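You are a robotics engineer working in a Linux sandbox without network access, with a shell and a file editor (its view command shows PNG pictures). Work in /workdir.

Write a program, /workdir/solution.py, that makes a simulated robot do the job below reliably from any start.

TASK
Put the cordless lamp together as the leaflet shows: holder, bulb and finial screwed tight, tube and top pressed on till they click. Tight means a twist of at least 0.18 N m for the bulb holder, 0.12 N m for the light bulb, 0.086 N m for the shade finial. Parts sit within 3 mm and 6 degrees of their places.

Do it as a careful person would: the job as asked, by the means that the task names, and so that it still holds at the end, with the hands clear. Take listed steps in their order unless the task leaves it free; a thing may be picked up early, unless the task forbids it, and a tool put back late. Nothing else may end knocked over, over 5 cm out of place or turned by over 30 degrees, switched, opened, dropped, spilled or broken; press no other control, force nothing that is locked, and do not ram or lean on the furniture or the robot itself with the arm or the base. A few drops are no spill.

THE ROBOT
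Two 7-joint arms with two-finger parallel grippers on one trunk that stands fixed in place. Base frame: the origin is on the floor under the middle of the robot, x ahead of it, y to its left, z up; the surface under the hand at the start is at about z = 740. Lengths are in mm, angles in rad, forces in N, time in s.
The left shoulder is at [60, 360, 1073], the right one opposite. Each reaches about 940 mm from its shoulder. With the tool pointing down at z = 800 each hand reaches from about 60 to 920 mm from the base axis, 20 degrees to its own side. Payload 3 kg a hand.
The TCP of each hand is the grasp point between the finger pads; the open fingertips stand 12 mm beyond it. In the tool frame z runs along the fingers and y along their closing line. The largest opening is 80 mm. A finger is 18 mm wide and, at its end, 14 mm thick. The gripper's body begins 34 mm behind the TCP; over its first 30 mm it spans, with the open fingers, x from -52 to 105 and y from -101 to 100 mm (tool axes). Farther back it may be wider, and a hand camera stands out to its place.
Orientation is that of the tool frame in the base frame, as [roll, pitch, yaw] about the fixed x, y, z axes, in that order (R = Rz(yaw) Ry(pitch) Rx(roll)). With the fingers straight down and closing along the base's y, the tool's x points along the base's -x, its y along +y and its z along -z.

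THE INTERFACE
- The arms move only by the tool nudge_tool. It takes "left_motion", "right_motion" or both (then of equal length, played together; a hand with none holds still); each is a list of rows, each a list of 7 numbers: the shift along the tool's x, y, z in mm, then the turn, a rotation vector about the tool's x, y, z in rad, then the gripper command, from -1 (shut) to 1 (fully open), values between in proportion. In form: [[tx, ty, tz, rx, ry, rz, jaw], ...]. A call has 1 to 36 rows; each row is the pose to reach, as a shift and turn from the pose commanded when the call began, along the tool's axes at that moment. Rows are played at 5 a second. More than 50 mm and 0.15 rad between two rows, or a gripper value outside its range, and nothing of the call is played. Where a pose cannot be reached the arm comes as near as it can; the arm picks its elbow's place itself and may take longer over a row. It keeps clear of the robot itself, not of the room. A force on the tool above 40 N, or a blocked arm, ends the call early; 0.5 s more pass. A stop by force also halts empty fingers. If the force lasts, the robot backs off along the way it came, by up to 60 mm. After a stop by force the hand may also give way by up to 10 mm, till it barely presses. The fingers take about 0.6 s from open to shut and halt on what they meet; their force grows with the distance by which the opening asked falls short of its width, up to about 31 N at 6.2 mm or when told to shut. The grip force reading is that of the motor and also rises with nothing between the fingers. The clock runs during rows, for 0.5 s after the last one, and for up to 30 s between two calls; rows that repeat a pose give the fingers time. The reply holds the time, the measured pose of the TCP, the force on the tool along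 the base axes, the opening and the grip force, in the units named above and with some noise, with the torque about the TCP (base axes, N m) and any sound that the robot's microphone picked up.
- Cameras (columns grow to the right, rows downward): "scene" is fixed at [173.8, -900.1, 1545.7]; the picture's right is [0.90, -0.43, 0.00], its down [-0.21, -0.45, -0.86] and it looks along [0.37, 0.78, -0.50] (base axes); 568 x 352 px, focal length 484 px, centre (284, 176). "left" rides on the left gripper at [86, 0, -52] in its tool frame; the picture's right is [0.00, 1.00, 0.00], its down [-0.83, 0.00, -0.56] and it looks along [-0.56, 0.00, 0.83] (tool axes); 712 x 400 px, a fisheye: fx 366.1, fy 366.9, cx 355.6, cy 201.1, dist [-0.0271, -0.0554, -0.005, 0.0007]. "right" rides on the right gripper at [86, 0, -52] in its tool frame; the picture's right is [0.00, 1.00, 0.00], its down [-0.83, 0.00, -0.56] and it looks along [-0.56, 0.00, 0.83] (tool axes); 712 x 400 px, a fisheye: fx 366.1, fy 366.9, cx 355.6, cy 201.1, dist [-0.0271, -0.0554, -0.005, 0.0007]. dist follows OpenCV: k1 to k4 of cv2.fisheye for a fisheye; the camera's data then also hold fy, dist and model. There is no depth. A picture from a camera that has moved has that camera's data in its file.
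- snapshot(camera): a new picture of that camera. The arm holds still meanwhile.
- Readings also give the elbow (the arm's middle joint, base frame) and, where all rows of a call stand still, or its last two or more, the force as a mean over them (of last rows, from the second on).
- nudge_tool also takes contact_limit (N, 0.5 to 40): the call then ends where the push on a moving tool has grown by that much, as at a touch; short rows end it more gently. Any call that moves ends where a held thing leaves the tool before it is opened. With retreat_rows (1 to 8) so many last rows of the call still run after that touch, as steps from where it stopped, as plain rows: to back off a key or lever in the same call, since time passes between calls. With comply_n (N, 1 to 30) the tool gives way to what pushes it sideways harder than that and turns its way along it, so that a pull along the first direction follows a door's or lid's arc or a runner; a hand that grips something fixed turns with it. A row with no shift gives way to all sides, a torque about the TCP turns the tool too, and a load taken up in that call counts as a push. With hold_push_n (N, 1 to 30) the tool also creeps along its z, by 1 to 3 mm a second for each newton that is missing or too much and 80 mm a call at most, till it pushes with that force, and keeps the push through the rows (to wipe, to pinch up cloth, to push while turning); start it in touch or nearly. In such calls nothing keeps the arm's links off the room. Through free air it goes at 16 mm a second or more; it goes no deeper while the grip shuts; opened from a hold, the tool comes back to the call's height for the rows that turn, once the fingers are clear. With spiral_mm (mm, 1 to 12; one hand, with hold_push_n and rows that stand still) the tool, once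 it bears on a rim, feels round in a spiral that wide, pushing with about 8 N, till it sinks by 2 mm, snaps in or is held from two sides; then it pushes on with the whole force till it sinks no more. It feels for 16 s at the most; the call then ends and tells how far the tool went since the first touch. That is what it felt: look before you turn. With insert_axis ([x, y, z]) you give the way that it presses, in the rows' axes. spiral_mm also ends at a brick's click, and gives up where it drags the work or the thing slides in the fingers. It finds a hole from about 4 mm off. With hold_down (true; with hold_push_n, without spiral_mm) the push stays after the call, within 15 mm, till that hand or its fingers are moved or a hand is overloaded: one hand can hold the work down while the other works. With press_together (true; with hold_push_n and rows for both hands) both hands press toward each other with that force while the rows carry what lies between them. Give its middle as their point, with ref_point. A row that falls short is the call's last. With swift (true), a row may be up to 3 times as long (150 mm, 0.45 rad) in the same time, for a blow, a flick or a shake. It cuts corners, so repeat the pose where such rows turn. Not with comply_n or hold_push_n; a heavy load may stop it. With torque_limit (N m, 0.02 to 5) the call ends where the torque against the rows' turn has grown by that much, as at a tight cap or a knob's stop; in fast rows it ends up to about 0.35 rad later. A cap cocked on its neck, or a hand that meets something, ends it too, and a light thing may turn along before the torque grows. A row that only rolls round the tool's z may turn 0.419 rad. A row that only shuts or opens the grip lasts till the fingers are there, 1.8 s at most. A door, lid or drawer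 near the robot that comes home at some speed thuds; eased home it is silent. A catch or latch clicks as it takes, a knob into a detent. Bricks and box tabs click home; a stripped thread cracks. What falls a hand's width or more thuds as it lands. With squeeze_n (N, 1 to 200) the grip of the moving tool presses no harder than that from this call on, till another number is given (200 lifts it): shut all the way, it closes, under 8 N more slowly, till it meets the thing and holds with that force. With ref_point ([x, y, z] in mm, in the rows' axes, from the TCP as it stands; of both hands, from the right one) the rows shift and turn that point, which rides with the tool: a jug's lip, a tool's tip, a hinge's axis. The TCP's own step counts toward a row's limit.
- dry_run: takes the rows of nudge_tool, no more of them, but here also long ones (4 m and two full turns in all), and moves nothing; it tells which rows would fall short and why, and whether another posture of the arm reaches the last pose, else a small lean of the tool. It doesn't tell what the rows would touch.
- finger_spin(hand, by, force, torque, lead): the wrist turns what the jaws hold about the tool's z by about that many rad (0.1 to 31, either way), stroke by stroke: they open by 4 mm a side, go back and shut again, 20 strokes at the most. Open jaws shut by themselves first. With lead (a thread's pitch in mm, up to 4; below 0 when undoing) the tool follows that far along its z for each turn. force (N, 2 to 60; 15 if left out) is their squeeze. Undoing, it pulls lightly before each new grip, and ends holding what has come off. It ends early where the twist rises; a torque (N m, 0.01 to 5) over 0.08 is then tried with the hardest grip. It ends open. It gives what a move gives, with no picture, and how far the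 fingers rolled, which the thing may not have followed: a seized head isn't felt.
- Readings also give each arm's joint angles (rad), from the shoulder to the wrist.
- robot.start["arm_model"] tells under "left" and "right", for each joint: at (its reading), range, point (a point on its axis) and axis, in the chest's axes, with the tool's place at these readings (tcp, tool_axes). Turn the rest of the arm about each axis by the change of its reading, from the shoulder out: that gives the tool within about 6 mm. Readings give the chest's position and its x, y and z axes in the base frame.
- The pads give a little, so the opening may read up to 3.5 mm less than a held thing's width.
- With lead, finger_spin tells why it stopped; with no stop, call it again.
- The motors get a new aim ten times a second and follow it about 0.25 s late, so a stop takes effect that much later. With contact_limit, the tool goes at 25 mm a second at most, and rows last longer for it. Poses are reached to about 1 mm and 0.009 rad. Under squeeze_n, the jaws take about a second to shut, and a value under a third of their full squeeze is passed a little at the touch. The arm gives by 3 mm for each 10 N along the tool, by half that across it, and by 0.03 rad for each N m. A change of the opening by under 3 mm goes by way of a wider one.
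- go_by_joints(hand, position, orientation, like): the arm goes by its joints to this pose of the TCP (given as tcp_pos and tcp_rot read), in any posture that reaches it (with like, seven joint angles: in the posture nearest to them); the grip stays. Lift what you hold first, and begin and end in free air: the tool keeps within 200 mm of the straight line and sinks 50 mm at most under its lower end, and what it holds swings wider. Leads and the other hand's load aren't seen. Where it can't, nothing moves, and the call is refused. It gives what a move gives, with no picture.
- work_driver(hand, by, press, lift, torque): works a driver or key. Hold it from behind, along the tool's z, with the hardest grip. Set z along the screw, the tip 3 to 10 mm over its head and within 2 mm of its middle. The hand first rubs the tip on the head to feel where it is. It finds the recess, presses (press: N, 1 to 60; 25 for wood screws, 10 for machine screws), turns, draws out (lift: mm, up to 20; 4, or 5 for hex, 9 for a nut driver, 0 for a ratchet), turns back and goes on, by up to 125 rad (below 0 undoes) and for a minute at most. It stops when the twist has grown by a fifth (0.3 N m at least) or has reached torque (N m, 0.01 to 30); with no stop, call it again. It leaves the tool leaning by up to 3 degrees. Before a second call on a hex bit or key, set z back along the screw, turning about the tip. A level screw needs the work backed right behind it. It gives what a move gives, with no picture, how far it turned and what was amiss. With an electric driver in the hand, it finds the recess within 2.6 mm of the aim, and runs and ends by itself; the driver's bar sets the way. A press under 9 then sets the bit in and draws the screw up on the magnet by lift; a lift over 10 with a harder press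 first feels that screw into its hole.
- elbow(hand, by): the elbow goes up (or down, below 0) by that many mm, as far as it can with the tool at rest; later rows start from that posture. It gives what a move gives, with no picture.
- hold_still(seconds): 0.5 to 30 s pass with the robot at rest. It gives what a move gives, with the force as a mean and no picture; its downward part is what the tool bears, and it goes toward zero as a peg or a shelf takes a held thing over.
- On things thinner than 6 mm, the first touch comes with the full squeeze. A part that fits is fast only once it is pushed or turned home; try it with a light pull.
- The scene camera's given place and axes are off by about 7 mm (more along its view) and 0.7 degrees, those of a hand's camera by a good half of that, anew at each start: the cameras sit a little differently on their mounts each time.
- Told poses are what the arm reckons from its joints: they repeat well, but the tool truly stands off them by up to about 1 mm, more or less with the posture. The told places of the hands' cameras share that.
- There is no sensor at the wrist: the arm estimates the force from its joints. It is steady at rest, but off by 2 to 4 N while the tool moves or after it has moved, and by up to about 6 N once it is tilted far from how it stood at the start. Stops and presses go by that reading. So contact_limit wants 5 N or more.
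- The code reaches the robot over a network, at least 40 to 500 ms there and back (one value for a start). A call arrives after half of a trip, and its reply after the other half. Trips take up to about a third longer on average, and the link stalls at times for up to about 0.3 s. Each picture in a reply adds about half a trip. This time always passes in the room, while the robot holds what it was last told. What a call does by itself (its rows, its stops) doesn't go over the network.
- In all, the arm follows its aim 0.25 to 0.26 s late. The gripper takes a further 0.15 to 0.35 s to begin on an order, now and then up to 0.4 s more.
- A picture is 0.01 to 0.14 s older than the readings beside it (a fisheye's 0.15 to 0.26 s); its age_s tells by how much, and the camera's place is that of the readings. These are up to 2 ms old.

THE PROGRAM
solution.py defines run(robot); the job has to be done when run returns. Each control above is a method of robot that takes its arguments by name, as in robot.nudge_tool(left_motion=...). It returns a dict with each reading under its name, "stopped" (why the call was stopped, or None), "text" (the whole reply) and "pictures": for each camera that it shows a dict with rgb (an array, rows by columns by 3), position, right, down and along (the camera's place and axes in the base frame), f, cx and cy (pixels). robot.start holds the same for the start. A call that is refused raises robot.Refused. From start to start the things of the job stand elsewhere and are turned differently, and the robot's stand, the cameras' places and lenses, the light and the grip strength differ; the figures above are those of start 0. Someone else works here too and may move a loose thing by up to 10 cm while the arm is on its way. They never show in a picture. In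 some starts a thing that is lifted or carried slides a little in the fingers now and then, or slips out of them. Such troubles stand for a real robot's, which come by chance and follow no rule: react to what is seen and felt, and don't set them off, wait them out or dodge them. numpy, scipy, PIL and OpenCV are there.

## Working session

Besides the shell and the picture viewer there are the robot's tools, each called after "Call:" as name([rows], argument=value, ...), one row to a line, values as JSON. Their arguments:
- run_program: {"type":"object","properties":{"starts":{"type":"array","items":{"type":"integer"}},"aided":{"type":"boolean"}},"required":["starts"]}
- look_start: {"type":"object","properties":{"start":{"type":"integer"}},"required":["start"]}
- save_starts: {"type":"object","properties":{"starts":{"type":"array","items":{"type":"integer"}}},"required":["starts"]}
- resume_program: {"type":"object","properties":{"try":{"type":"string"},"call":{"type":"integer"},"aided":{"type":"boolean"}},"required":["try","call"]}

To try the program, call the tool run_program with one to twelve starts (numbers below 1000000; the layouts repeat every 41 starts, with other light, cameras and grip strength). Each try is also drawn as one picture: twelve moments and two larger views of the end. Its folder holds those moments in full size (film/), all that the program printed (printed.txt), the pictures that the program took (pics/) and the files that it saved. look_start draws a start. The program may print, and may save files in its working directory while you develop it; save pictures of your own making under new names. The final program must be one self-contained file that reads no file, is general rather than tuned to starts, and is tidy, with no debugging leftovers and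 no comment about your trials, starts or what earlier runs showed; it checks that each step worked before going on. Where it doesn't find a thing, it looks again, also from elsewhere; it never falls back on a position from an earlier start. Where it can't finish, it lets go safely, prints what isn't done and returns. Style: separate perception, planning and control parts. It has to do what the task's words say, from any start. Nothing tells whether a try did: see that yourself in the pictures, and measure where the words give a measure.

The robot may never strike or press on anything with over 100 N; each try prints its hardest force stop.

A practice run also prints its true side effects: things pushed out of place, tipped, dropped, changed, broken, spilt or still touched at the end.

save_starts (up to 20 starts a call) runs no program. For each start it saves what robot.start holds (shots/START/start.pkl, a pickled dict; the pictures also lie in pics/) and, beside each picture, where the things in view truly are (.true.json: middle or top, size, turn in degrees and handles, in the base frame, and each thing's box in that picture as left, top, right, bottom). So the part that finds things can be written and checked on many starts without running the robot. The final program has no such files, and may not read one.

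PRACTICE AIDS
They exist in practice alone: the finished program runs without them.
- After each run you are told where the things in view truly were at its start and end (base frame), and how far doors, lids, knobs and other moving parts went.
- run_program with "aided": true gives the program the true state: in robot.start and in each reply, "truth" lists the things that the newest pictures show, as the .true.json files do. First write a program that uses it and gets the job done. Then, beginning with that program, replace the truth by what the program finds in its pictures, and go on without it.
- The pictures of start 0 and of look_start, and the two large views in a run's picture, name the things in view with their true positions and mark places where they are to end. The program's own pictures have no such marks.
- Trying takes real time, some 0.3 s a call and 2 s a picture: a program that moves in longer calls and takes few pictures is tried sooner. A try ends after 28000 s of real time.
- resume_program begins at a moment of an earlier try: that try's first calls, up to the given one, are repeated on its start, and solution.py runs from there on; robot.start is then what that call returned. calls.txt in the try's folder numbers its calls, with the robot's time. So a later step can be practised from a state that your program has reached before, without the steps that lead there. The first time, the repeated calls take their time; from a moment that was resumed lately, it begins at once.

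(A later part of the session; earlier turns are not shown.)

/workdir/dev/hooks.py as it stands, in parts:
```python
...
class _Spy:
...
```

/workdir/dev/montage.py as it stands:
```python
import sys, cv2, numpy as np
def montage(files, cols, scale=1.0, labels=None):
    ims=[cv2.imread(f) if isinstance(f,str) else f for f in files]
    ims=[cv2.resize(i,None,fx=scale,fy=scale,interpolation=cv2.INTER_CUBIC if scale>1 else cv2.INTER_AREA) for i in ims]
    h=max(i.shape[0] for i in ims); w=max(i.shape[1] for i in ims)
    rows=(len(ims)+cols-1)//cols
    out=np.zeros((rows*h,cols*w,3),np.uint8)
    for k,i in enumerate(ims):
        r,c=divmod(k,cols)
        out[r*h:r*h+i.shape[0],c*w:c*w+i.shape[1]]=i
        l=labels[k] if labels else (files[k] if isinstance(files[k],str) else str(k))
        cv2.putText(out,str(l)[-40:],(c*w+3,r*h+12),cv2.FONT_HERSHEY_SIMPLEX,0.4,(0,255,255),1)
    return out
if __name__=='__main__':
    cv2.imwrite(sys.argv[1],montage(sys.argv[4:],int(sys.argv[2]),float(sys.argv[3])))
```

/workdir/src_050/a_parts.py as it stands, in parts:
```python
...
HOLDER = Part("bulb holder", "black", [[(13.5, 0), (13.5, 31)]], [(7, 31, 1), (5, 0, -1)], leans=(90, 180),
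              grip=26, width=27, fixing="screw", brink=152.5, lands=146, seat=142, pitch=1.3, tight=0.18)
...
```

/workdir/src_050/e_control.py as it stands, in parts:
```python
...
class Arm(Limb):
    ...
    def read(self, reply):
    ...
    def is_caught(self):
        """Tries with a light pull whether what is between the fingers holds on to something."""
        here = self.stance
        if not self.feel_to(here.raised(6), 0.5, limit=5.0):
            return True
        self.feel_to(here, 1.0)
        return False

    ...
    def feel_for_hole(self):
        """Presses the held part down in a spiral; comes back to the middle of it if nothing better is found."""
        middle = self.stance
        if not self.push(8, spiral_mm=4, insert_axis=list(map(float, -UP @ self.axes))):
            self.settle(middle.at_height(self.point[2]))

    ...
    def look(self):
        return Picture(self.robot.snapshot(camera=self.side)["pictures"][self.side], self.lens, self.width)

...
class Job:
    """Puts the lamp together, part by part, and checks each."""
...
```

View /workdir/view/a1025.png

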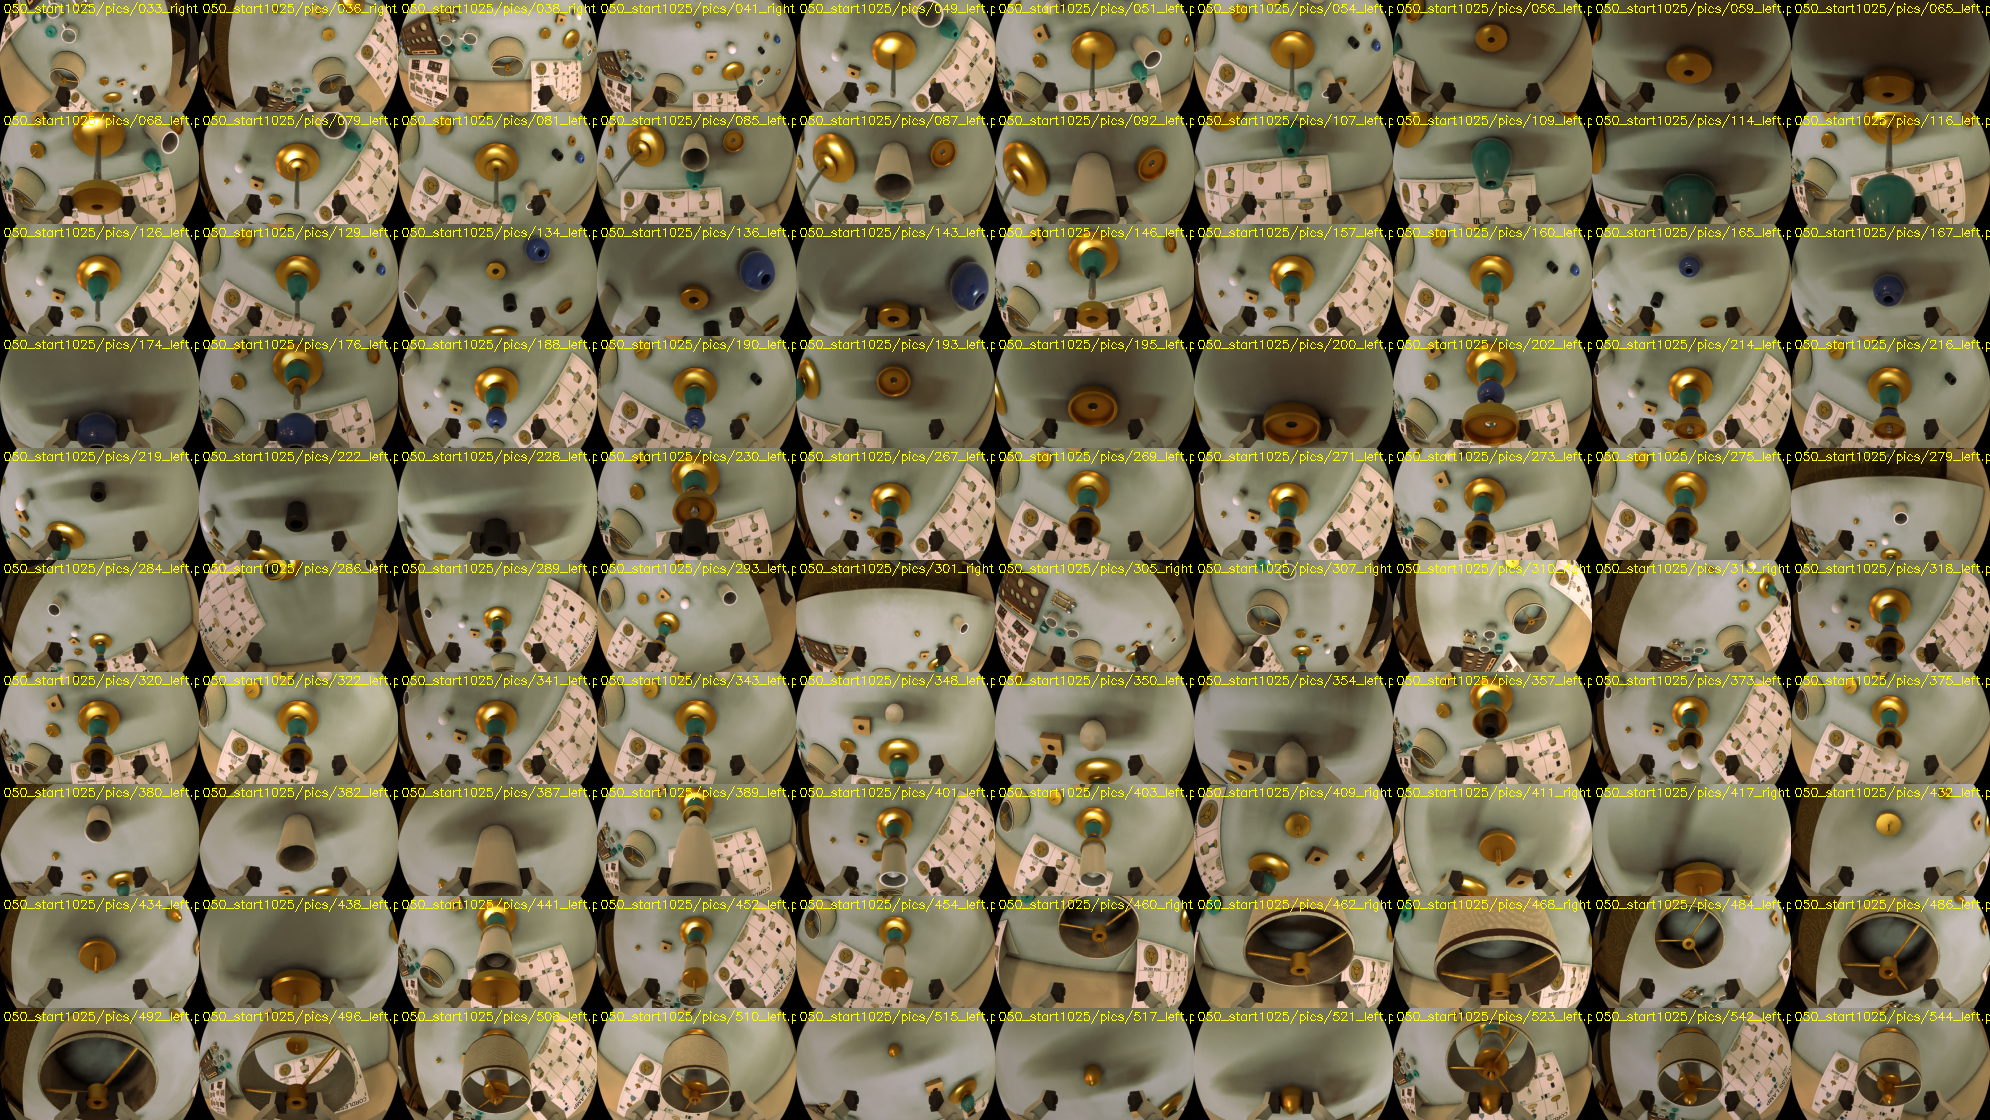

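View /workdir/view/a1032.png

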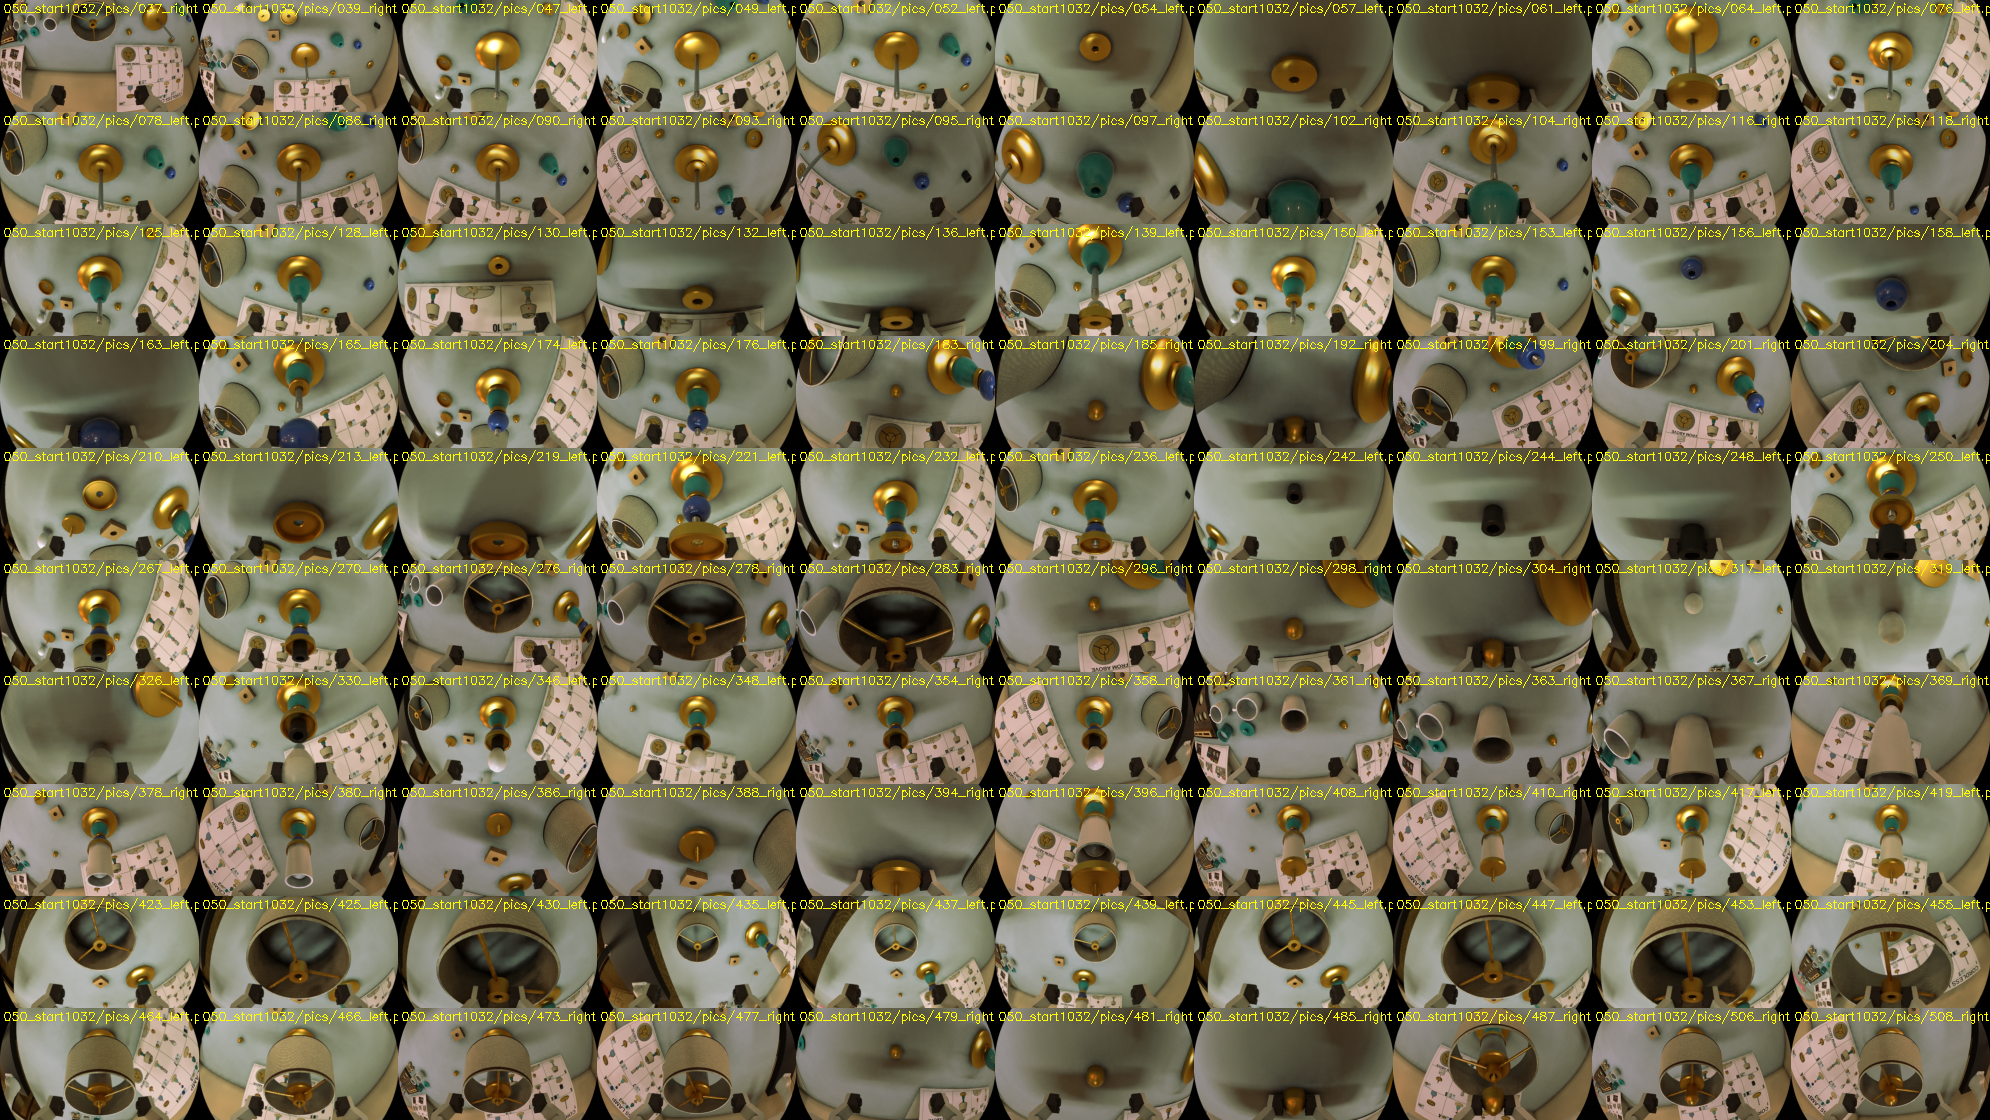

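```bash
cd /workdir/runs; sed -n 196,310p 050_start1025/calls.txt | awk '{printf "%s %s %s|",$1,$2,$4}'; echo; cd 050_start1025/pics; python3 ../../../dev/montage.py /workdir/view/chk.png 3 0.85 214_left.png 228_left.png 230_left.png 267_left.png 269_left.png 273_left.png 318_left.png 341_left.png 343_left.png
```

```text
196 371.1 nudge_tool|197 372.4 nudge_tool|198 375.3 nudge_tool|199 377.2 nudge_tool|200 394.9 nudge_tool|201 396.0 nudge_tool|202 397.3 nudge_tool|203 398.6 nudge_tool|204 399.9 nudge_tool|205 428.6 finger_spin|206 431.0 finger_spin|207 433.4 finger_spin|208 435.8 finger_spin|209 438.2 finger_spin|210 440.6 finger_spin|211 443.0 finger_spin|212 445.4 finger_spin|213 447.9 finger_spin|214 450.3 finger_spin|215 452.7 finger_spin|216 455.1 finger_spin|217 457.5 finger_spin|218 459.9 finger_spin|219 462.4 finger_spin|220 464.8 finger_spin|221 467.2 finger_spin|222 469.6 finger_spin|223 471.3 nudge_tool|224 472.8 nudge_tool|225 474.5 nudge_tool|226 476.7 nudge_tool|227 477.1 snapshot|228 481.6 nudge_tool|229 482.0 snapshot|230 486.7 nudge_tool|231 487.1 snapshot|232 490.2 nudge_tool|233 490.6 snapshot|234 493.8 nudge_tool|235 494.3 snapshot|236 495.9 nudge_tool|237 498.5 go_by_joints|238 500.0 nudge_tool|239 500.4 snapshot|240 502.0 nudge_tool|241 504.7 go_by_joints|242 506.2 nudge_tool|243 506.6 snapshot|244 511.4 nudge_tool|245 511.8 snapshot|246 517.1 nudge_tool|247 518.6 nudge_tool|248 519.0 snapshot|249 520.6 nudge_tool|250 522.2 go_by_joints|251 526.9 nudge_tool|252 527.3 snapshot|253 528.9 nudge_tool|254 531.8 go_by_joints|255 533.3 nudge_tool|256 534.6 nudge_tool|257 537.3 go_by_joints|258 538.8 nudge_tool|259 539.2 snapshot|260 540.7 nudge_tool|261 543.4 go_by_joints|262 545.0 nudge_tool|263 545.4 snapshot|264 548.3 nudge_tool|265 548.7 snapshot|266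 554.1 nudge_tool|267 555.6 nudge_tool|268 556.0 snapshot|269 558.7 nudge_tool|270 559.1 snapshot|271 561.0 nudge_tool|272 564.5 go_by_joints|273 566.2 nudge_tool|274 569.6 nudge_tool|275 570.0 snapshot|276 573.1 nudge_tool|277 573.6 snapshot|278 576.7 nudge_tool|279 577.1 snapshot|280 580.4 nudge_tool|281 582.1 nudge_tool|282 583.4 nudge_tool|283 584.7 nudge_tool|284 586.8 nudge_tool|285 589.0 nudge_tool|286 630.7 finger_spin|287 655.4 finger_spin|288 667.7 finger_spin|289 669.2 nudge_tool|290 671.0 nudge_tool|291 672.5 nudge_tool|292 673.8 nudge_tool|293 675.6 go_by_joints|294 679.4 nudge_tool|295 679.8 snapshot|296 684.3 nudge_tool|297 684.7 snapshot|298 686.4 dry_run|299 687.7 nudge_tool|300 689.5 go_by_joints|301 691.9 nudge_tool|302 692.3 snapshot|303 694.1 nudge_tool|304 694.5 snapshot|305 696.6 nudge_tool|306 699.0 nudge_tool|307 701.3 nudge_tool|308 701.7 snapshot|309 705.1 nudge_tool|310 705.5 snapshot|
```

View /workdir/view/chk.png

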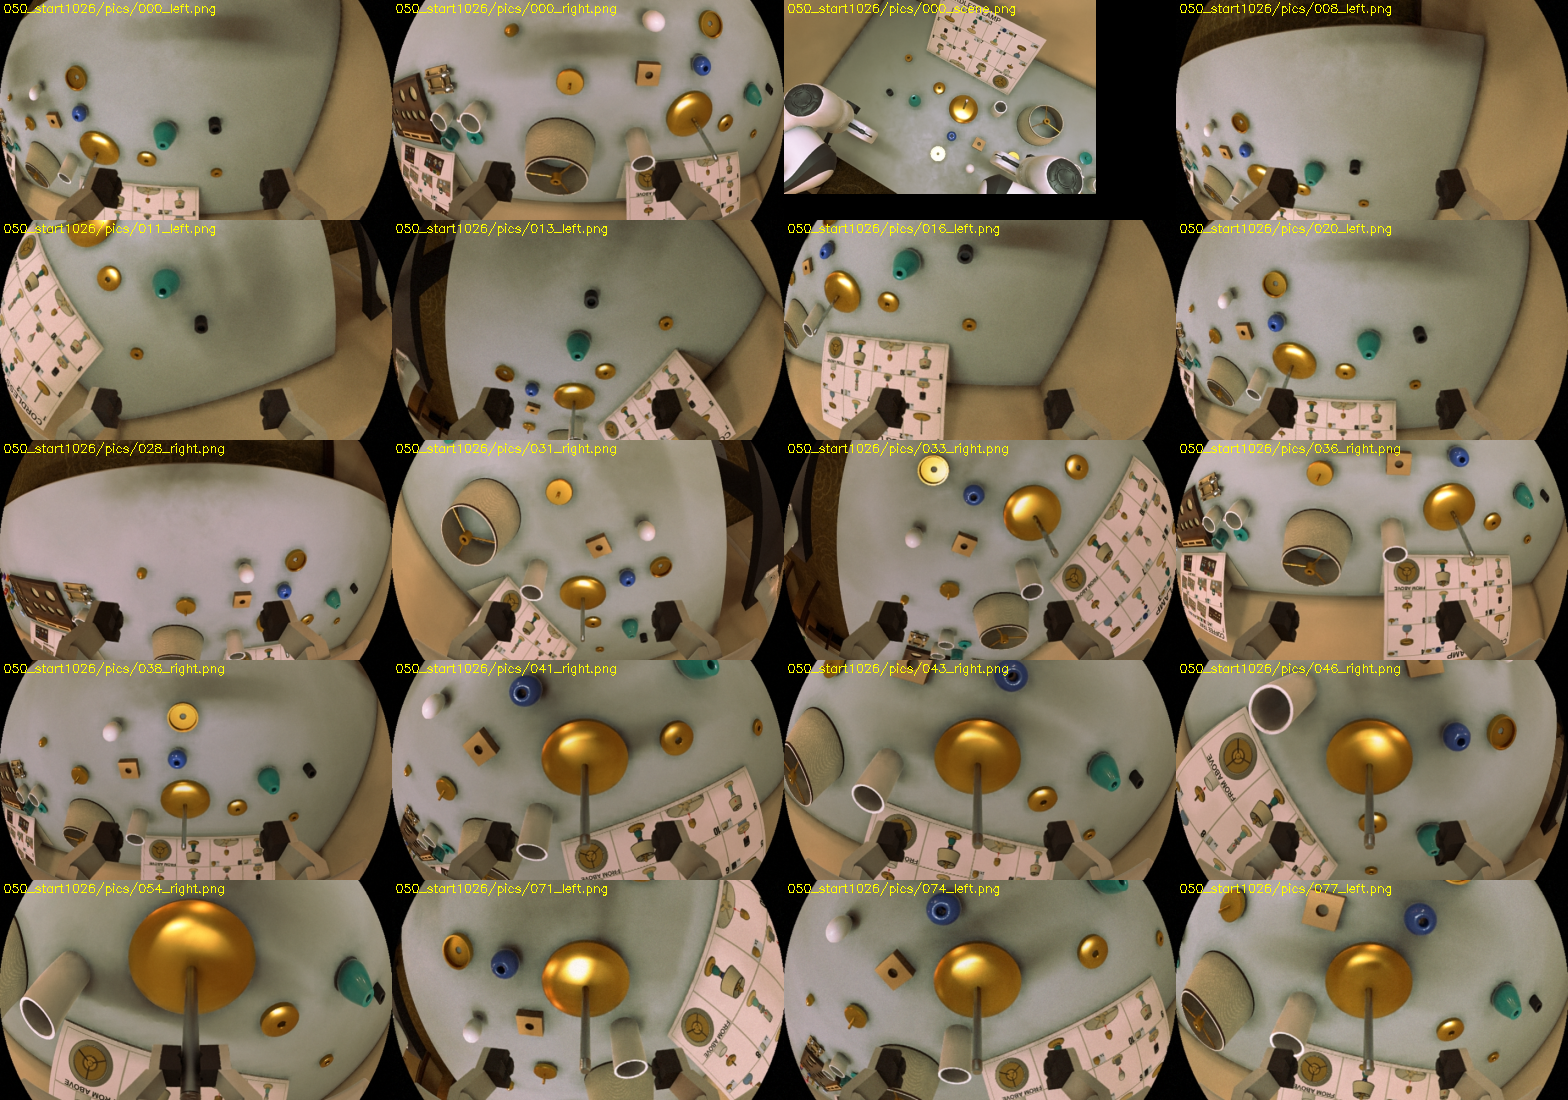

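```bash
cd /workdir; sed -n '/^class Arm/,/^class Job/p' solution.py; cat dev/hooks.py | head -70
```

```text
class Arm(Limb):
    """Moves one hand, and takes pictures with its camera."""
    GIVE = 0.6          # mm by which the arm yields to each newton that it presses with

    def __init__(self, robot, side):
        start = robot.start
        self.robot, self.side, self.jaw, self.hold, self.clicks = robot, side, 1.0, None, 0
        self.read(start)
        self.aim = self.point, self.axes
        shoulder = start["chest position"] + start["arm_model"][side]["point"][0] @ np.array(start["chest axes"])
        super().__init__(side, shoulder, Lens(start["pictures"][side], self.point, self.axes))

    def read(self, reply):
        self.point = np.array(reply[f"{self.side}_tcp_pos"], float)
        self.axes = Rotation.from_euler("xyz", reply[f"{self.side}_tcp_rot"]).as_matrix()
        self.force = np.array(reply[f"{self.side}_force"], float)
        self.width = reply[f"{self.side}_gripper_width"]
        self.joints = reply[f"{self.side}_joint angles"]
        self.stopped = reply["stopped"]
        self.clicks += any(sound in str(reply.get("heard")) for sound in ("snap", "click"))

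    def check_hold(self):
        if self.hold and self.width < self.hold.part.width / 2:
            part, self.hold = self.hold.part, None
            raise Slipped(f"the {part.name} has slipped out")

    @property
    def stance(self):
        """Where the hand was last told to be."""
        point, axes = self.aim
        wound = self.bearing(point) + self.winding * self.joints[6]
        yaw = wound + wrapped(np.arctan2(-axes[0, 1], axes[1, 1]) - wound)
        return Stance(point, yaw, float(np.arctan2(axes[2, 0], -axes[2, 2])))

    def rows_to(self, stances):
        """The rows that lead through the stances; a turn runs on beyond a half turn rather than jumping back."""
        (point, axes), turn, rows = self.aim, np.zeros(3), []
        for stance in stances:
            short = Rotation.from_matrix(axes.T @ stance.axes).as_rotvec()
            turn = min(short, short - 2 * np.pi * unit(short), key=lambda way: np.linalg.norm(way - turn))
            rows.append(np.r_[(stance.point - point) @ axes, turn, self.jaw].tolist())
        return rows

    def steps(self, stances, stride, turn):
        """The way through the stances, kept within reach and cut into steps of about that size."""
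        *rough, end = divided([self.stance, *stances], stride, turn)
        return divided([self.stance, *map(self.drawn_in, rough), end], 1.08 * stride, 1.08 * turn)

    def can_follow(self, stances):
        """Asks the robot, without moving, whether the arm gets through these stances."""
        try:
            reply = self.robot.dry_run(**{f"{self.side}_motion": self.rows_to(self.steps(stances, 1000.0, 0.6))})
        except self.robot.Refused:
            return False
        return "every row is in reach" in reply["text"]

    def play(self, steps, **options):
        """Moves through the stances in one call; gives how far from the last the hand ends."""
        try:
            self.read(self.robot.nudge_tool(**{f"{self.side}_motion": self.rows_to(steps)}, **options))
        except self.robot.Refused as refusal:
            raise Setback(refusal) from refusal
        goal = steps[-1]
        astray = np.linalg.norm(self.point - goal.point)
        share = 1.0 if self.stopped or astray > 4 or "hold_push_n" in options else 0.4
        self.aim = (goal.point + share * (self.point - goal.point),
                    goal.axes @ turned(share * Rotation.from_matrix(goal.axes.T @ self.axes).as_rotvec()))
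        self.check_hold()
        return astray

    def go(self, *stances, stride=45.0):
        """Through free air."""
        while stances:
            steps = self.steps(stances, stride, 0.135)
            steps, stances = steps[:21], steps[21:]
            astray = self.play(steps if stances else steps + steps[-1:])
            if self.stopped or astray > 12:
                raise Setback(f"the {self.side} arm did not get through")

    def settle(self, stance):
        """Takes a stance that is near, as exactly as the arm can."""
        for _ in range(3):
            self.go(stance)
            if np.linalg.norm((self.point - stance.point)[:2]) < 0.45:
                return

    def feel_to(self, stance, stride, limit=6.0):
        """Down or up to a stance, or until the hand meets resistance; tells whether it got there."""
        way = np.sign(stance.point[2] - self.point[2])
        for _ in range(5):
            before = self.point[2]
            self.play(self.steps([stance], stride, 0.1)[:36], contact_limit=limit)
            if way * (stance.point[2] - self.point[2]) < 1.2:
                return True
            if way * (self.point[2] - before) < 1 or (self.stopped and -way * self.force[2] > 0.7 * limit):
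                break
        return False

    def is_caught(self):
        """Tries with a light pull whether what is between the fingers holds on to something."""
        here = self.stance
        if not self.feel_to(here.raised(6), 0.5, limit=5.0):
            return True
        self.feel_to(here, 1.0)
        return False

    def swing_to(self, stance):
        """To a stance by the joints, so that the elbow ends on top; stays where it is if there is no such way."""
        with contextlib.suppress(self.robot.Refused):
            self.read(self.robot.go_by_joints(hand=self.side, position=stance.point.tolist(), like=self.posture(stance),
                                              orientation=Rotation.from_matrix(stance.axes).as_euler("xyz").tolist()))
            self.aim = self.point, self.axes
            self.check_hold()

    def push(self, newtons, **options):
        """Presses straight down with that force and eases off again; tells whether something was felt to go in."""
        self.play([self.stance] * 6, hold_push_n=newtons, **options)
        went_in = "it sank" in (self.stopped or "")
        if self.force[2] > 6:
            self.play([self.stance.raised(self.GIVE * self.force[2])])
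        return went_in

    def feel_for_hole(self):
        """Presses the held part down in a spiral; comes back to the middle of it if nothing better is found."""
        middle = self.stance
        if not self.push(8, spiral_mm=4, insert_axis=list(map(float, -UP @ self.axes))):
            self.settle(middle.at_height(self.point[2]))

    def fingers(self, opening):
        """Opens the fingers that wide, or shuts them for 0."""
        self.jaw, self.hold = opening / 40 - 1.0, None
        self.play([self.stance])

    def spin(self, by, torque, lead):
        """Turns what lies between the fingers; gives how far, and whether the twist was reached."""
        self.hold = None
        reply = self.robot.finger_spin(hand=self.side, by=by, force=20, torque=torque, lead=lead)
        self.read(reply)
        self.aim, self.jaw = (self.point, self.axes), self.width / 40 - 1.0
        return abs(float(reply["fingers rolled"])), "rose to the torque" in (self.stopped or "")

    def look(self):
        return Picture(self.robot.snapshot(camera=self.side)["pictures"][self.side], self.lens, self.width)

    @property
    def underside(self):
        """The height over the table of the held part's underside."""
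        return (self.point + self.axes @ self.hold.base)[2] - TABLE


# x, y, yaw and tilt of the hands, the angles in degrees; the second round is for what the first has missed
SURVEYS = (
    {"left": [(400, 300, 0, 5), (640, 130, 65, 0), (640, 330, -65, 0), (640, 280, 5, -10), (520, 150, 0, 0)],
     "right": [(400, -300, 0, 5), (640, -330, 65, 0), (640, -30, -65, 0), (640, -230, 0, -12), (520, -30, 0, 0)]},
    {"left": [(380, 120, 0, 12), (520, 330, -40, 0), (740, 200, 75, 0), (740, 300, -80, 0), (540, 60, 50, 0)],
     "right": [(380, -120, 0, 12), (520, -380, 35, 0), (740, -300, 80, 0), (720, -120, -75, 0), (520, -100, -50, 0)]},
)


class Job:


# ---------------- development instrumentation (not part of the solution) ----------------
import pickle as _pickle, time as _time, traceback as _tb, builtins as _b
np.set_printoptions(precision=1,suppress=True,linewidth=200)
_F=open('out.txt','w'); _LOG=[]; _STATE={}; _TRUTH={}; _DEPTH=[0]; _N=[0]
def _p(*a): _b.print('%6.1f #%d'%(_STATE.get('clock',0),_N[0]),' '*_DEPTH[0]*2,*a,file=_F,flush=True)
def _s(x):
    if isinstance(x,Part): return x.name
    if isinstance(x,Limb): return x.side
    if isinstance(x,Stance): return '<%s y%.0f t%.0f>'%(x.point,np.degrees(x.yaw),np.degrees(x.tilt))
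    if isinstance(x,Pose): return '<%s lean %.0f head %.0f>'%(x.base,np.degrees(x.lean),np.degrees(x.heading))
    if isinstance(x,Find): return '%s %s %.2f'%(x.part.name,_s(x.pose),x.score)
    if isinstance(x,Plan): return 'plan(%s %s c%.1f %s -> %s y%.0f t%.0f)'%(x.hold.part.name,x.limb.side,x.cost,_s(x.grasp),x.spot,np.degrees(x.yaw),np.degrees(x.tilt))
    if isinstance(x,(list,tuple)): return '[%d]'%len(x) if len(x)>3 or any(isinstance(i,(Picture,Plan)) for i in x) else '('+','.join(map(_s,x))+')'
    if isinstance(x,float): return '%.2f'%x
    if isinstance(x,(Picture,Job,Scene,dict)) or callable(x): return ''
    return str(x)
def _t(part):
    t=_TRUTH.get(part.name); return t and 'TRUTH %s z%s tilt%s'%(t['centre'][:2],t['foot_top_z'],t['tilt'])
def _wrap(owner,name,enter=True):
    f=owner[name] if isinstance(owner,dict) else getattr(owner,name)
    def g(*a,**k):
        args=' '.join(filter(None,map(_s,a)))
        if enter: _p('>',name,args); _DEPTH[0]+=1
        try: r=f(*a,**k)
        except Exception as e:
            _p('!',name,type(e).__name__,e); raise
        finally: _DEPTH[0]-=enter
        parts=[x for x in a if isinstance(x,Part)] or ([FOOT] if 'lamp' in name else [])
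        if r is not None or not enter: _p('=',name,'' if enter else args,'->',_s(r),(_t(parts[0]) or '') if parts else '')
        return r
    if isinstance(owner,dict): owner[name]=g
    else: setattr(owner,name,g)
for _n in ('install','carry_out','search','inspect_lamp','sighted','take','set_down','put_aside','mount','fasten','height_of','seat_again','insert','let_go','survey','bring_foot_in_reach'): _wrap(Job,_n)
for _n in ('find_anyhow','find_lamp','height_on_lamp','depth_in_hand'): _wrap(globals(),_n,False)
_JOB=[]; _init=Job.__init__
def _i(self,robot): _JOB.append(self); _init(self,robot)
Job.__init__=_i
class _Spy:
    def __init__(s,robot):
        s._r=robot; s.start=robot.start; s.Refused=robot.Refused; s._note(robot.start)
        for c in SIDES:
            if c not in robot.start['pictures']: robot.start['pictures'][c]=robot.snapshot(camera=c)['pictures'][c]
        for c,p in robot.start['pictures'].items(): _LOG.append(dict(p,tag='start',side=c,state=dict(_STATE),truth=robot.start.get('truth'),call=0))
    def _note(s,r):
        _STATE.update({k:v for k,v in r.items() if k not in('pictures','truth','arm_model')})
        for t in r.get('truth') or []: _TRUTH[t['name']]=t
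    def __getattr__(s,name):
        def call(**k):
            _N[0]+=1
            try: r=getattr(s._r,name)(**k)
            except s.Refused as e: _p('REFUSED',name,e); raise
            s._note(r)
            extra=[l[:150] for l in r['text'].split('\n') if not l.startswith(('clock','left_','right_','chest','stops so far','left joints','right joints','stopped in row','taken'))]
            if name=='snapshot':
                fr=[f.name for f in _tb.extract_stack() if f.name in('survey','sighted','take','mount','search','inspect_lamp')]
                _LOG.append(dict(r['pictures'][k['camera']],tag=' '.join(fr),side=k['camera'],state=dict(_STATE),truth=r.get('truth'),call=_N[0],mount=_JOB[0].arms[SIDES.index(k['camera'])].lens.mount.copy(),count=_JOB[0].scene.count))
            elif name=='dry_run': _p('.dry',r['text'][:400].replace('\n',' | '))
            else:
                h=k.get('hand') or ('left' if 'left_motion' in k else 'right'); o={a:b for a,b in k.items() if 'motion' not in a and a not in('hand','insert_axis','position','orientation','like')}
                _p('.',h[0],name if name!='nudge_tool' else len(k[h+'_motion']),o or '',np.array(r[h+'_tcp_pos']),'F',r[h+'_force'],'w',r[h+'_gripper_width'],r[h+'_grasp_force'],'j%.2f,%.2f,%.2f'%tuple(r[h+'_joint angles'][:3]),'e%d'%r[h+'_elbow'][1],'STOP:'+r['stopped'][:70] if r['stopped'] else '',extra or '')
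            return r
        return call
_run=run
def run(robot):
    try: _run(_Spy(robot))
    except Exception: _p(_tb.format_exc()); raise
    finally: _pickle.dump(_LOG,open('log.pkl','wb'))
```

```bash
cd /workdir; sed -n 188,200p runs/050_start1025/calls.txt; grep -n "HOLDER *=" -A6 src/a_parts.py; grep -n "def lands\|def brink\|def seat" -A4 src/a_parts.py; grep -n "^class Part" -A28 src/a_parts.py
cat > dev/exp_spin.py <<'EOF'


def run(robot):
    r=_Spy(robot); job=Job(r); arm=job.arms[0]; arm.jaw=-1.0
    def show(tag):
        arm.look()
        _p(tag, arm.point, 'F', arm.force, [(n,_TRUTH[n]['centre'],_TRUTH[n].get('tilt')) for n in ('bulb holder','gallery dish','lamp foot','seat disc') if n in _TRUTH])
    _p(robot.start['text'][:900])
    show('begin')
    arm.feel_for_hole(); show('spiral')
    _p('caught', arm.is_caught()); show('caught')
    for i in range(7):
        reply=r.finger_spin(hand='left', by=4*np.pi, force=20, torque=1.25*HOLDER.tight, lead=HOLDER.pitch)
        arm.read(reply); _p(reply['stopped']); show('spin')
EOF
python3 dev/build.py hooks exp_spin
```

```text
188 358.4 s nudge_tool
189 359.7 s nudge_tool
190 361.0 s nudge_tool
191 362.9 s nudge_tool
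192 365.0 s nudge_tool
193 365.4 s snapshot
194 368.9 s nudge_tool
195 369.4 s snapshot
196 371.1 s nudge_tool
197 372.4 s nudge_tool
198 375.3 s nudge_tool
199 377.2 s nudge_tool
200 394.9 s nudge_tool
99:HOLDER = Part("bulb holder", "black", [[(13.5, 0), (13.5, 31)]], [(7, 31, 1), (5, 0, -1)], leans=(90, 180),
100-              grip=26, width=27, fixing="screw", brink=152.5, lands=146, seat=142, pitch=1.3, tight=0.18)
101-BULB = Part("light bulb", "white",
102-            [[(6.2, 0), (6.2, 12)], [(9.7, 12), (14.7, 22), (17.3, 33), (17.3, 43), (14.4, 52), (9, 58), (1, 61)]],
103-            mark=("bright", 54, 13), leans=(76, 92),
104-            grip=42, width=33, fixing="screw", brink=174, lands=168, seat=161.3, pitch=2.8, tight=0.12)
105-TUBE = Part("opal tube", "white", [[(25, 0), (25, 89.5)]], [(21.2, 89.5, 1), (21.2, 0, -1)], mark=("dark", 89.5, 18),
48:class Part:
49-    """A body of revolution. Its own heights count from its underside, along its axis."""
50-    name: str
51-    colour: str
52-    solids: list            # convex pieces from the bottom up, each a list of (radius, height)
53-    rims: list = ()         # circles inside the outline: (radius, height, +1 on top or -1 underneath)
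54-    mark: tuple = None      # the patch by which it is spotted: colour, height, radius
55-    leans: tuple = (90,)    # the angles in degrees at which it can lie after a fall
56-    grip: float = 0.0       # the height at which it is gripped
57-    width: float = 0.0      # what the gripper reads when it holds it there
58-    fixing: str = "loose"   # loose, screw or click
59-    brink: float = 0.0      # heights of its underside over the table: where it bears if it misses its hole,
60-    lands: float = 0.0      # how far it is lowered,
61-    seat: float = 0.0       # and where it sits in the finished lamp
62-    pitch: float = 0.0      # of its thread
63-    tight: float = 0.0      # the twist in N m that counts as tight
64-
65-    def __post_init__(self):
66-        self.solids = [np.array(solid, float) for solid in self.solids]
67-        self.profile = np.vstack(self.solids)
68-        self.radius, self.height = self.profile.max(axis=0)
69-        levels = np.arange(0.25, self.height, 0.5)
70-        radii = np.max([np.interp(levels, solid[:, 1], solid[:, 0], 0, 0) for solid in self.solids], axis=0)
71-        self.middle = float(np.average(levels, weights=radii ** 2))
72-        tops = {levels[radii > radius - 5].max() + 0.5: radius for radius in np.arange(self.radius, 0, -5)[::-1]}
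73-        self.terraces = [(radius, top) for top, radius in tops.items()]       # cylinders that together hold it
74-        self.flat = self.height < self.radius
75-        self.mark = self.mark or (self.colour, self.middle, self.radius)
76-
2039 lines
```

Call:
resume_program(try="050_start1025", call=199, aided=true)

```text
start 1025: the program ran to its end; ended at 550 s after 25 calls; force stops 0; side effects: none; picture: runs/051_start1025/film.png
truly, at the start (base frame, mm): seat disc middle [826.0, 554.0, 747.0], turned 2.0 degrees; pear vase middle [881.0, 281.0, 769.0], turned -6.0 degrees; spacer ring middle [567.0, 293.0, 745.0], turned -135.0 degrees; round bead middle [572.0, 374.0, 757.0], turned -81.0 degrees; gallery dish middle [785.0, 387.0, 747.0], turned -75.0 degrees; lamp shade middle [874.0, -197.0, 794.0], turned 177.0 degrees; bulb holder middle [642.0, 273.0, 756.0], turned 41.0 degrees; light bulb middle [624.0, 101.0, 770.0], turned 5.0 degrees; opal tube middle [787.0, 290.0, 785.0], turned 117.0 degrees; studded top middle [760.0, -33.0, 762.0], turned 162.0 degrees; shade finial middle [540.0, -30.0, 754.0], turned -128.0 degrees; lamp foot middle [778.0, 150.0, 816.0], turned -90.0 degrees
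truly, at the end (base frame, mm): seat disc middle [776.0, 148.0, 768.0], turned -33.0 degrees; pear vase middle [774.0, 147.0, 804.0], turned -21.0 degrees; spacer ring middle [775.0, 148.0, 838.0], turned -118.0 degrees; round bead middle [775.0, 148.0, 861.0], turned -88.0 degrees; gallery dish middle [775.0, 148.0, 885.0], turned -98.0 degrees; lamp shade middle [874.0, -197.0, 794.0], turned 177.0 degrees; bulb holder middle [775.0, 148.0, 898.0], turned 12.0 degrees; light bulb middle [624.0, 101.0, 770.0], turned 5.0 degrees; opal tube middle [480.0, 160.0, 785.0], turned 97.0 degrees; studded top middle [760.0, -33.0, 762.0], turned 162.0 degrees; shade finial middle [540.0, -30.0, 754.0], turned -128.0 degrees; lamp foot middle [775.0, 148.0, 816.0], turned -94.0 degrees; leaflet middle [1037.0, 150.0, 873.0], turned -90.0 degrees; espresso spoon middle [657.0, -437.0, 755.0], turned -90.0 degrees
```

```bash
cd /workdir; cp dev/solution_050.py solution.py; cut -c1-420 runs/051_start1025/out.txt
```

```text
 377.2 #0  clock: 377.2
left_tcp_pos: [778.9, 149.7, 916.2]
left_tcp_rot: [-3.14, 0.0, 2.859]
left_force: [-1.5, 0.2, 0.3]
left_torque: [-0.16, -0.08, -0.05]
left_gripper_width: 27.6
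left_grasp_force: 24.7
left_joint angles: [0.271, 0.799, 0.019, 1.269, -0.012, 1.072, 0.007]
left_elbow: [333.2, 282.1, 1234.1]
right_tcp_pos: [359.5, -479.7, 1059.9]
right_tcp_rot: [-3.14, 0.004, 3.141]
right_force: [1.3, 0.7, -1.0]
right_torque: [-0.02, 0.04, -0.02]
right_gripper_width: 80.0
right_grasp_force: 0.0
right_joint angles: [-0.377, -0.719, -0.002, 2.756, -0.002, 1.103, -0.379]
right_elbow: [-75.8, -306.1, 1365.0]
left joints allow a turn about the tool's z of: [4.014, -2.269]
chest position: [0.0, 0.1, 1072.8]
chest axes: [[1.0, 0.0, 0.0], [0.0, 1.0, 0.0], [0.0, 0.0, 1.0]]
stopped in row 5 (left hand): the force on the tool changed by as much as was asked; the commanded pose now lies on the row's line, as 
 377.2 #1  begin [778.9 149.7 916.2] F [-1.5  0.2  0.3] [('bulb holder', [779.0, 150.0, 907.0], 0), ('gallery dish', [779.0, 151.0, 885.0], 0), ('lamp foot', [778.0, 150.0, 816.0], 0), ('seat disc', [779.0, 150.0, 768.0], 0)]
 396.8 #2  . l 6 {'hold_push_n': 8, 'spiral_mm': 4} [777.3 154.7 913.5] F [3.8, -4.9, 6.7] w 27.6 24.7 j0.26,0.79,0.02 e284  ['the left tool went since the first touch: [-1.0, 5.3, 1.2]']
 397.9 #3  . l 1  [777.3 155.5 913.5] F [4.9, -6.6, 2.9] w 27.6 24.9 j0.26,0.78,0.02 e286  
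 399.2 #4  . l 2  [779.4 153.  912.5] F [4.1, -3.0, 1.9] w 27.6 24.8 j0.27,0.81,0.01 e282  
 400.6 #5  . l 2  [779.8 152.9 912.3] F [3.8, -1.5, 1.7] w 27.6 24.3 j0.27,0.81,0.02 e282  
 401.9 #6  . l 2  [779.6 152.7 912.4] F [3.3, 1.6, -0.2] w 27.6 24.7 j0.27,0.81,0.02 e282  
 401.9 #7  spiral [779.6 152.7 912.4] F [ 3.3  1.6 -0.2] [('bulb holder', [780.0, 153.0, 902.0], 0), ('gallery dish', [780.0, 154.0, 885.0], 0), ('lamp foot', [780.0, 153.0, 816.0], 0), ('seat disc', [781.0, 153.0, 769.0], 0)]
 405.1 #8  . l 13 {'contact_limit': 5.0} [779.7 152.7 912.3] F [3.2, -0.8, -0.8] w 27.6 24.7 j0.27,0.81,0.02 e283 STOP:stopped in row 8 (left hand): the force on the tool changed by as much 
 405.1 #8  caught True
 405.1 #9  caught [779.7 152.7 912.3] F [ 3.2 -0.8 -0.8] [('bulb holder', [780.0, 153.0, 902.0], 0), ('gallery dish', [781.0, 154.0, 885.0], 0), ('lamp foot', [780.0, 153.0, 816.0], 0), ('seat disc', [781.0, 153.0, 769.0], 0)]
 447.3 #10  . l finger_spin {'by': 12.566370614359172, 'force': 20, 'torque': 0.22499999999999998, 'lead': 1.3} [774.8 147.5 910.2] F [-1.7, 0.5, 0.2] w 42.4 0.1 j-0.08,0.88,0.55 e340  ['fingers rolled: 12.566', 'strokes: 5']
 447.3 #10  None
 447.3 #11  spin [774.8 147.5 910.2] F [-1.7  0.5  0.2] [('bulb holder', [775.0, 148.0, 899.0], 0), ('gallery dish', [775.0, 148.0, 885.0], 0), ('lamp foot', [775.0, 148.0, 816.0], 0), ('seat disc', [776.0, 148.0, 768.0], 0)]
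 483.9 #12  . l finger_spin {'by': 12.566370614359172, 'force': 20, 'torque': 0.22499999999999998, 'lead': 1.3} [775.5 147.6 908.6] F [0.3, 0.7, 1.9] w 43.2 0.1 j-0.01,0.85,0.44 e328 STOP:the twist at the wrist rose to the torque asked for ['fingers rolled: 5.969', 'strokes: 4', 'stopped: the twist at the wrist rose to the torque asked for']
 483.9 #12  the twist at the wrist rose to the torque asked for
 483.9 #13  spin [775.5 147.6 908.6] F [0.3 0.7 1.9] [('bulb holder', [775.0, 148.0, 898.0], 0), ('gallery dish', [775.0, 148.0, 885.0], 0), ('lamp foot', [775.0, 148.0, 816.0], 0), ('seat disc', [776.0, 148.0, 768.0], 0)]
 496.9 #14  . l finger_spin {'by': 12.566370614359172, 'force': 20, 'torque': 0.22499999999999998, 'lead': 1.3} [775.3 147.6 908.6] F [-1.8, 0.4, -1.5] w 42.8 0.0 j-0.02,0.85,0.45 e328 STOP:the twist at the wrist rose to the torque asked for ['fingers rolled: 0.017', 'strokes: 2', 'stopped: the twist at the wrist rose to the torque asked for']
 496.9 #14  the twist at the wrist rose to the torque asked for
 496.9 #15  spin [775.3 147.6 908.6] F [-1.8  0.4 -1.5] [('bulb holder', [775.0, 148.0, 898.0], 0), ('gallery dish', [775.0, 148.0, 885.0], 0), ('lamp foot', [775.0, 148.0, 816.0], 0), ('seat disc', [776.0, 148.0, 768.0], 0)]
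 509.9 #16  . l finger_spin {'by': 12.566370614359172, 'force': 20, 'torque': 0.22499999999999998, 'lead': 1.3} [775.5 147.6 908.5] F [-1.6, 0.1, 0.4] w 41.7 0.1 j-0.02,0.85,0.45 e329 STOP:the twist at the wrist rose to the torque asked for ['fingers rolled: 0.0', 'strokes: 2', 'stopped: the twist at the wrist rose to the torque asked for']
 509.9 #16  the twist at the wrist rose to the torque asked for
 509.9 #17  spin [775.5 147.6 908.5] F [-1.6  0.1  0.4] [('bulb holder', [775.0, 148.0, 898.0], 0), ('gallery dish', [775.0, 148.0, 885.0], 0), ('lamp foot', [775.0, 148.0, 816.0], 0), ('seat disc', [776.0, 148.0, 768.0], 0)]
 522.9 #18  . l finger_spin {'by': 12.566370614359172, 'force': 20, 'torque': 0.22499999999999998, 'lead': 1.3} [775.6 147.6 908.3] F [-1.8, -2.2, 0.5] w 41.7 0.0 j-0.02,0.85,0.45 e329 STOP:the twist at the wrist rose to the torque asked for ['fingers rolled: 0.0', 'strokes: 2', 'stopped: the twist at the wrist rose to the torque asked for']
 522.9 #18  the twist at the wrist rose to the torque asked for
 522.9 #19  spin [775.6 147.6 908.3] F [-1.8 -2.2  0.5] [('bulb holder', [775.0, 148.0, 898.0], 0), ('gallery dish', [775.0, 148.0, 885.0], 0), ('lamp foot', [775.0, 148.0, 816.0], 0), ('seat disc', [776.0, 148.0, 768.0], 0)]
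 535.9 #20  . l finger_spin {'by': 12.566370614359172, 'force': 20, 'torque': 0.22499999999999998, 'lead': 1.3} [774.9 147.6 908.3] F [0.6, -0.1, -0.4] w 41.7 0.1 j-0.03,0.86,0.46 e331 STOP:the twist at the wrist rose to the torque asked for ['fingers rolled: 0.017', 'strokes: 2', 'stopped: the twist at the wrist rose to the torque asked for']
 535.9 #20  the twist at the wrist rose to the torque asked for
 535.9 #21  spin [774.9 147.6 908.3] F [ 0.6 -0.1 -0.4] [('bulb holder', [775.0, 148.0, 898.0], 0), ('gallery dish', [775.0, 148.0, 885.0], 0), ('lamp foot', [775.0, 148.0, 816.0], 0), ('seat disc', [776.0, 148.0, 768.0], 0)]
 548.9 #22  . l finger_spin {'by': 12.566370614359172, 'force': 20, 'torque': 0.22499999999999998, 'lead': 1.3} [774.9 147.6 908.2] F [0.5, -1.5, 0.7] w 41.7 0.0 j-0.03,0.86,0.46 e331 STOP:the twist at the wrist rose to the torque asked for ['fingers rolled: 0.0', 'strokes: 2', 'stopped: the twist at the wrist rose to the torque asked for']
 548.9 #22  the twist at the wrist rose to the torque asked for
 548.9 #23  spin [774.9 147.6 908.2] F [ 0.5 -1.5  0.7] [('bulb holder', [775.0, 148.0, 898.0], 0), ('gallery dish', [775.0, 148.0, 885.0], 0), ('lamp foot', [775.0, 148.0, 816.0], 0), ('seat disc', [776.0, 148.0, 768.0], 0)]
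```

```bash
cd /workdir/runs; for s in 1024 1026 1027 1028 1029 1030 1031 1033 1034 1035; do python3 ../dev/montage.py /workdir/view/a$s.png 12 0.2 $(ls 050_start$s/pics/*.png | tail -n +14); done; cmp ../solution.py 050_start1035/solution.py && echo same-as-tested
```

```text
same-as-tested
```

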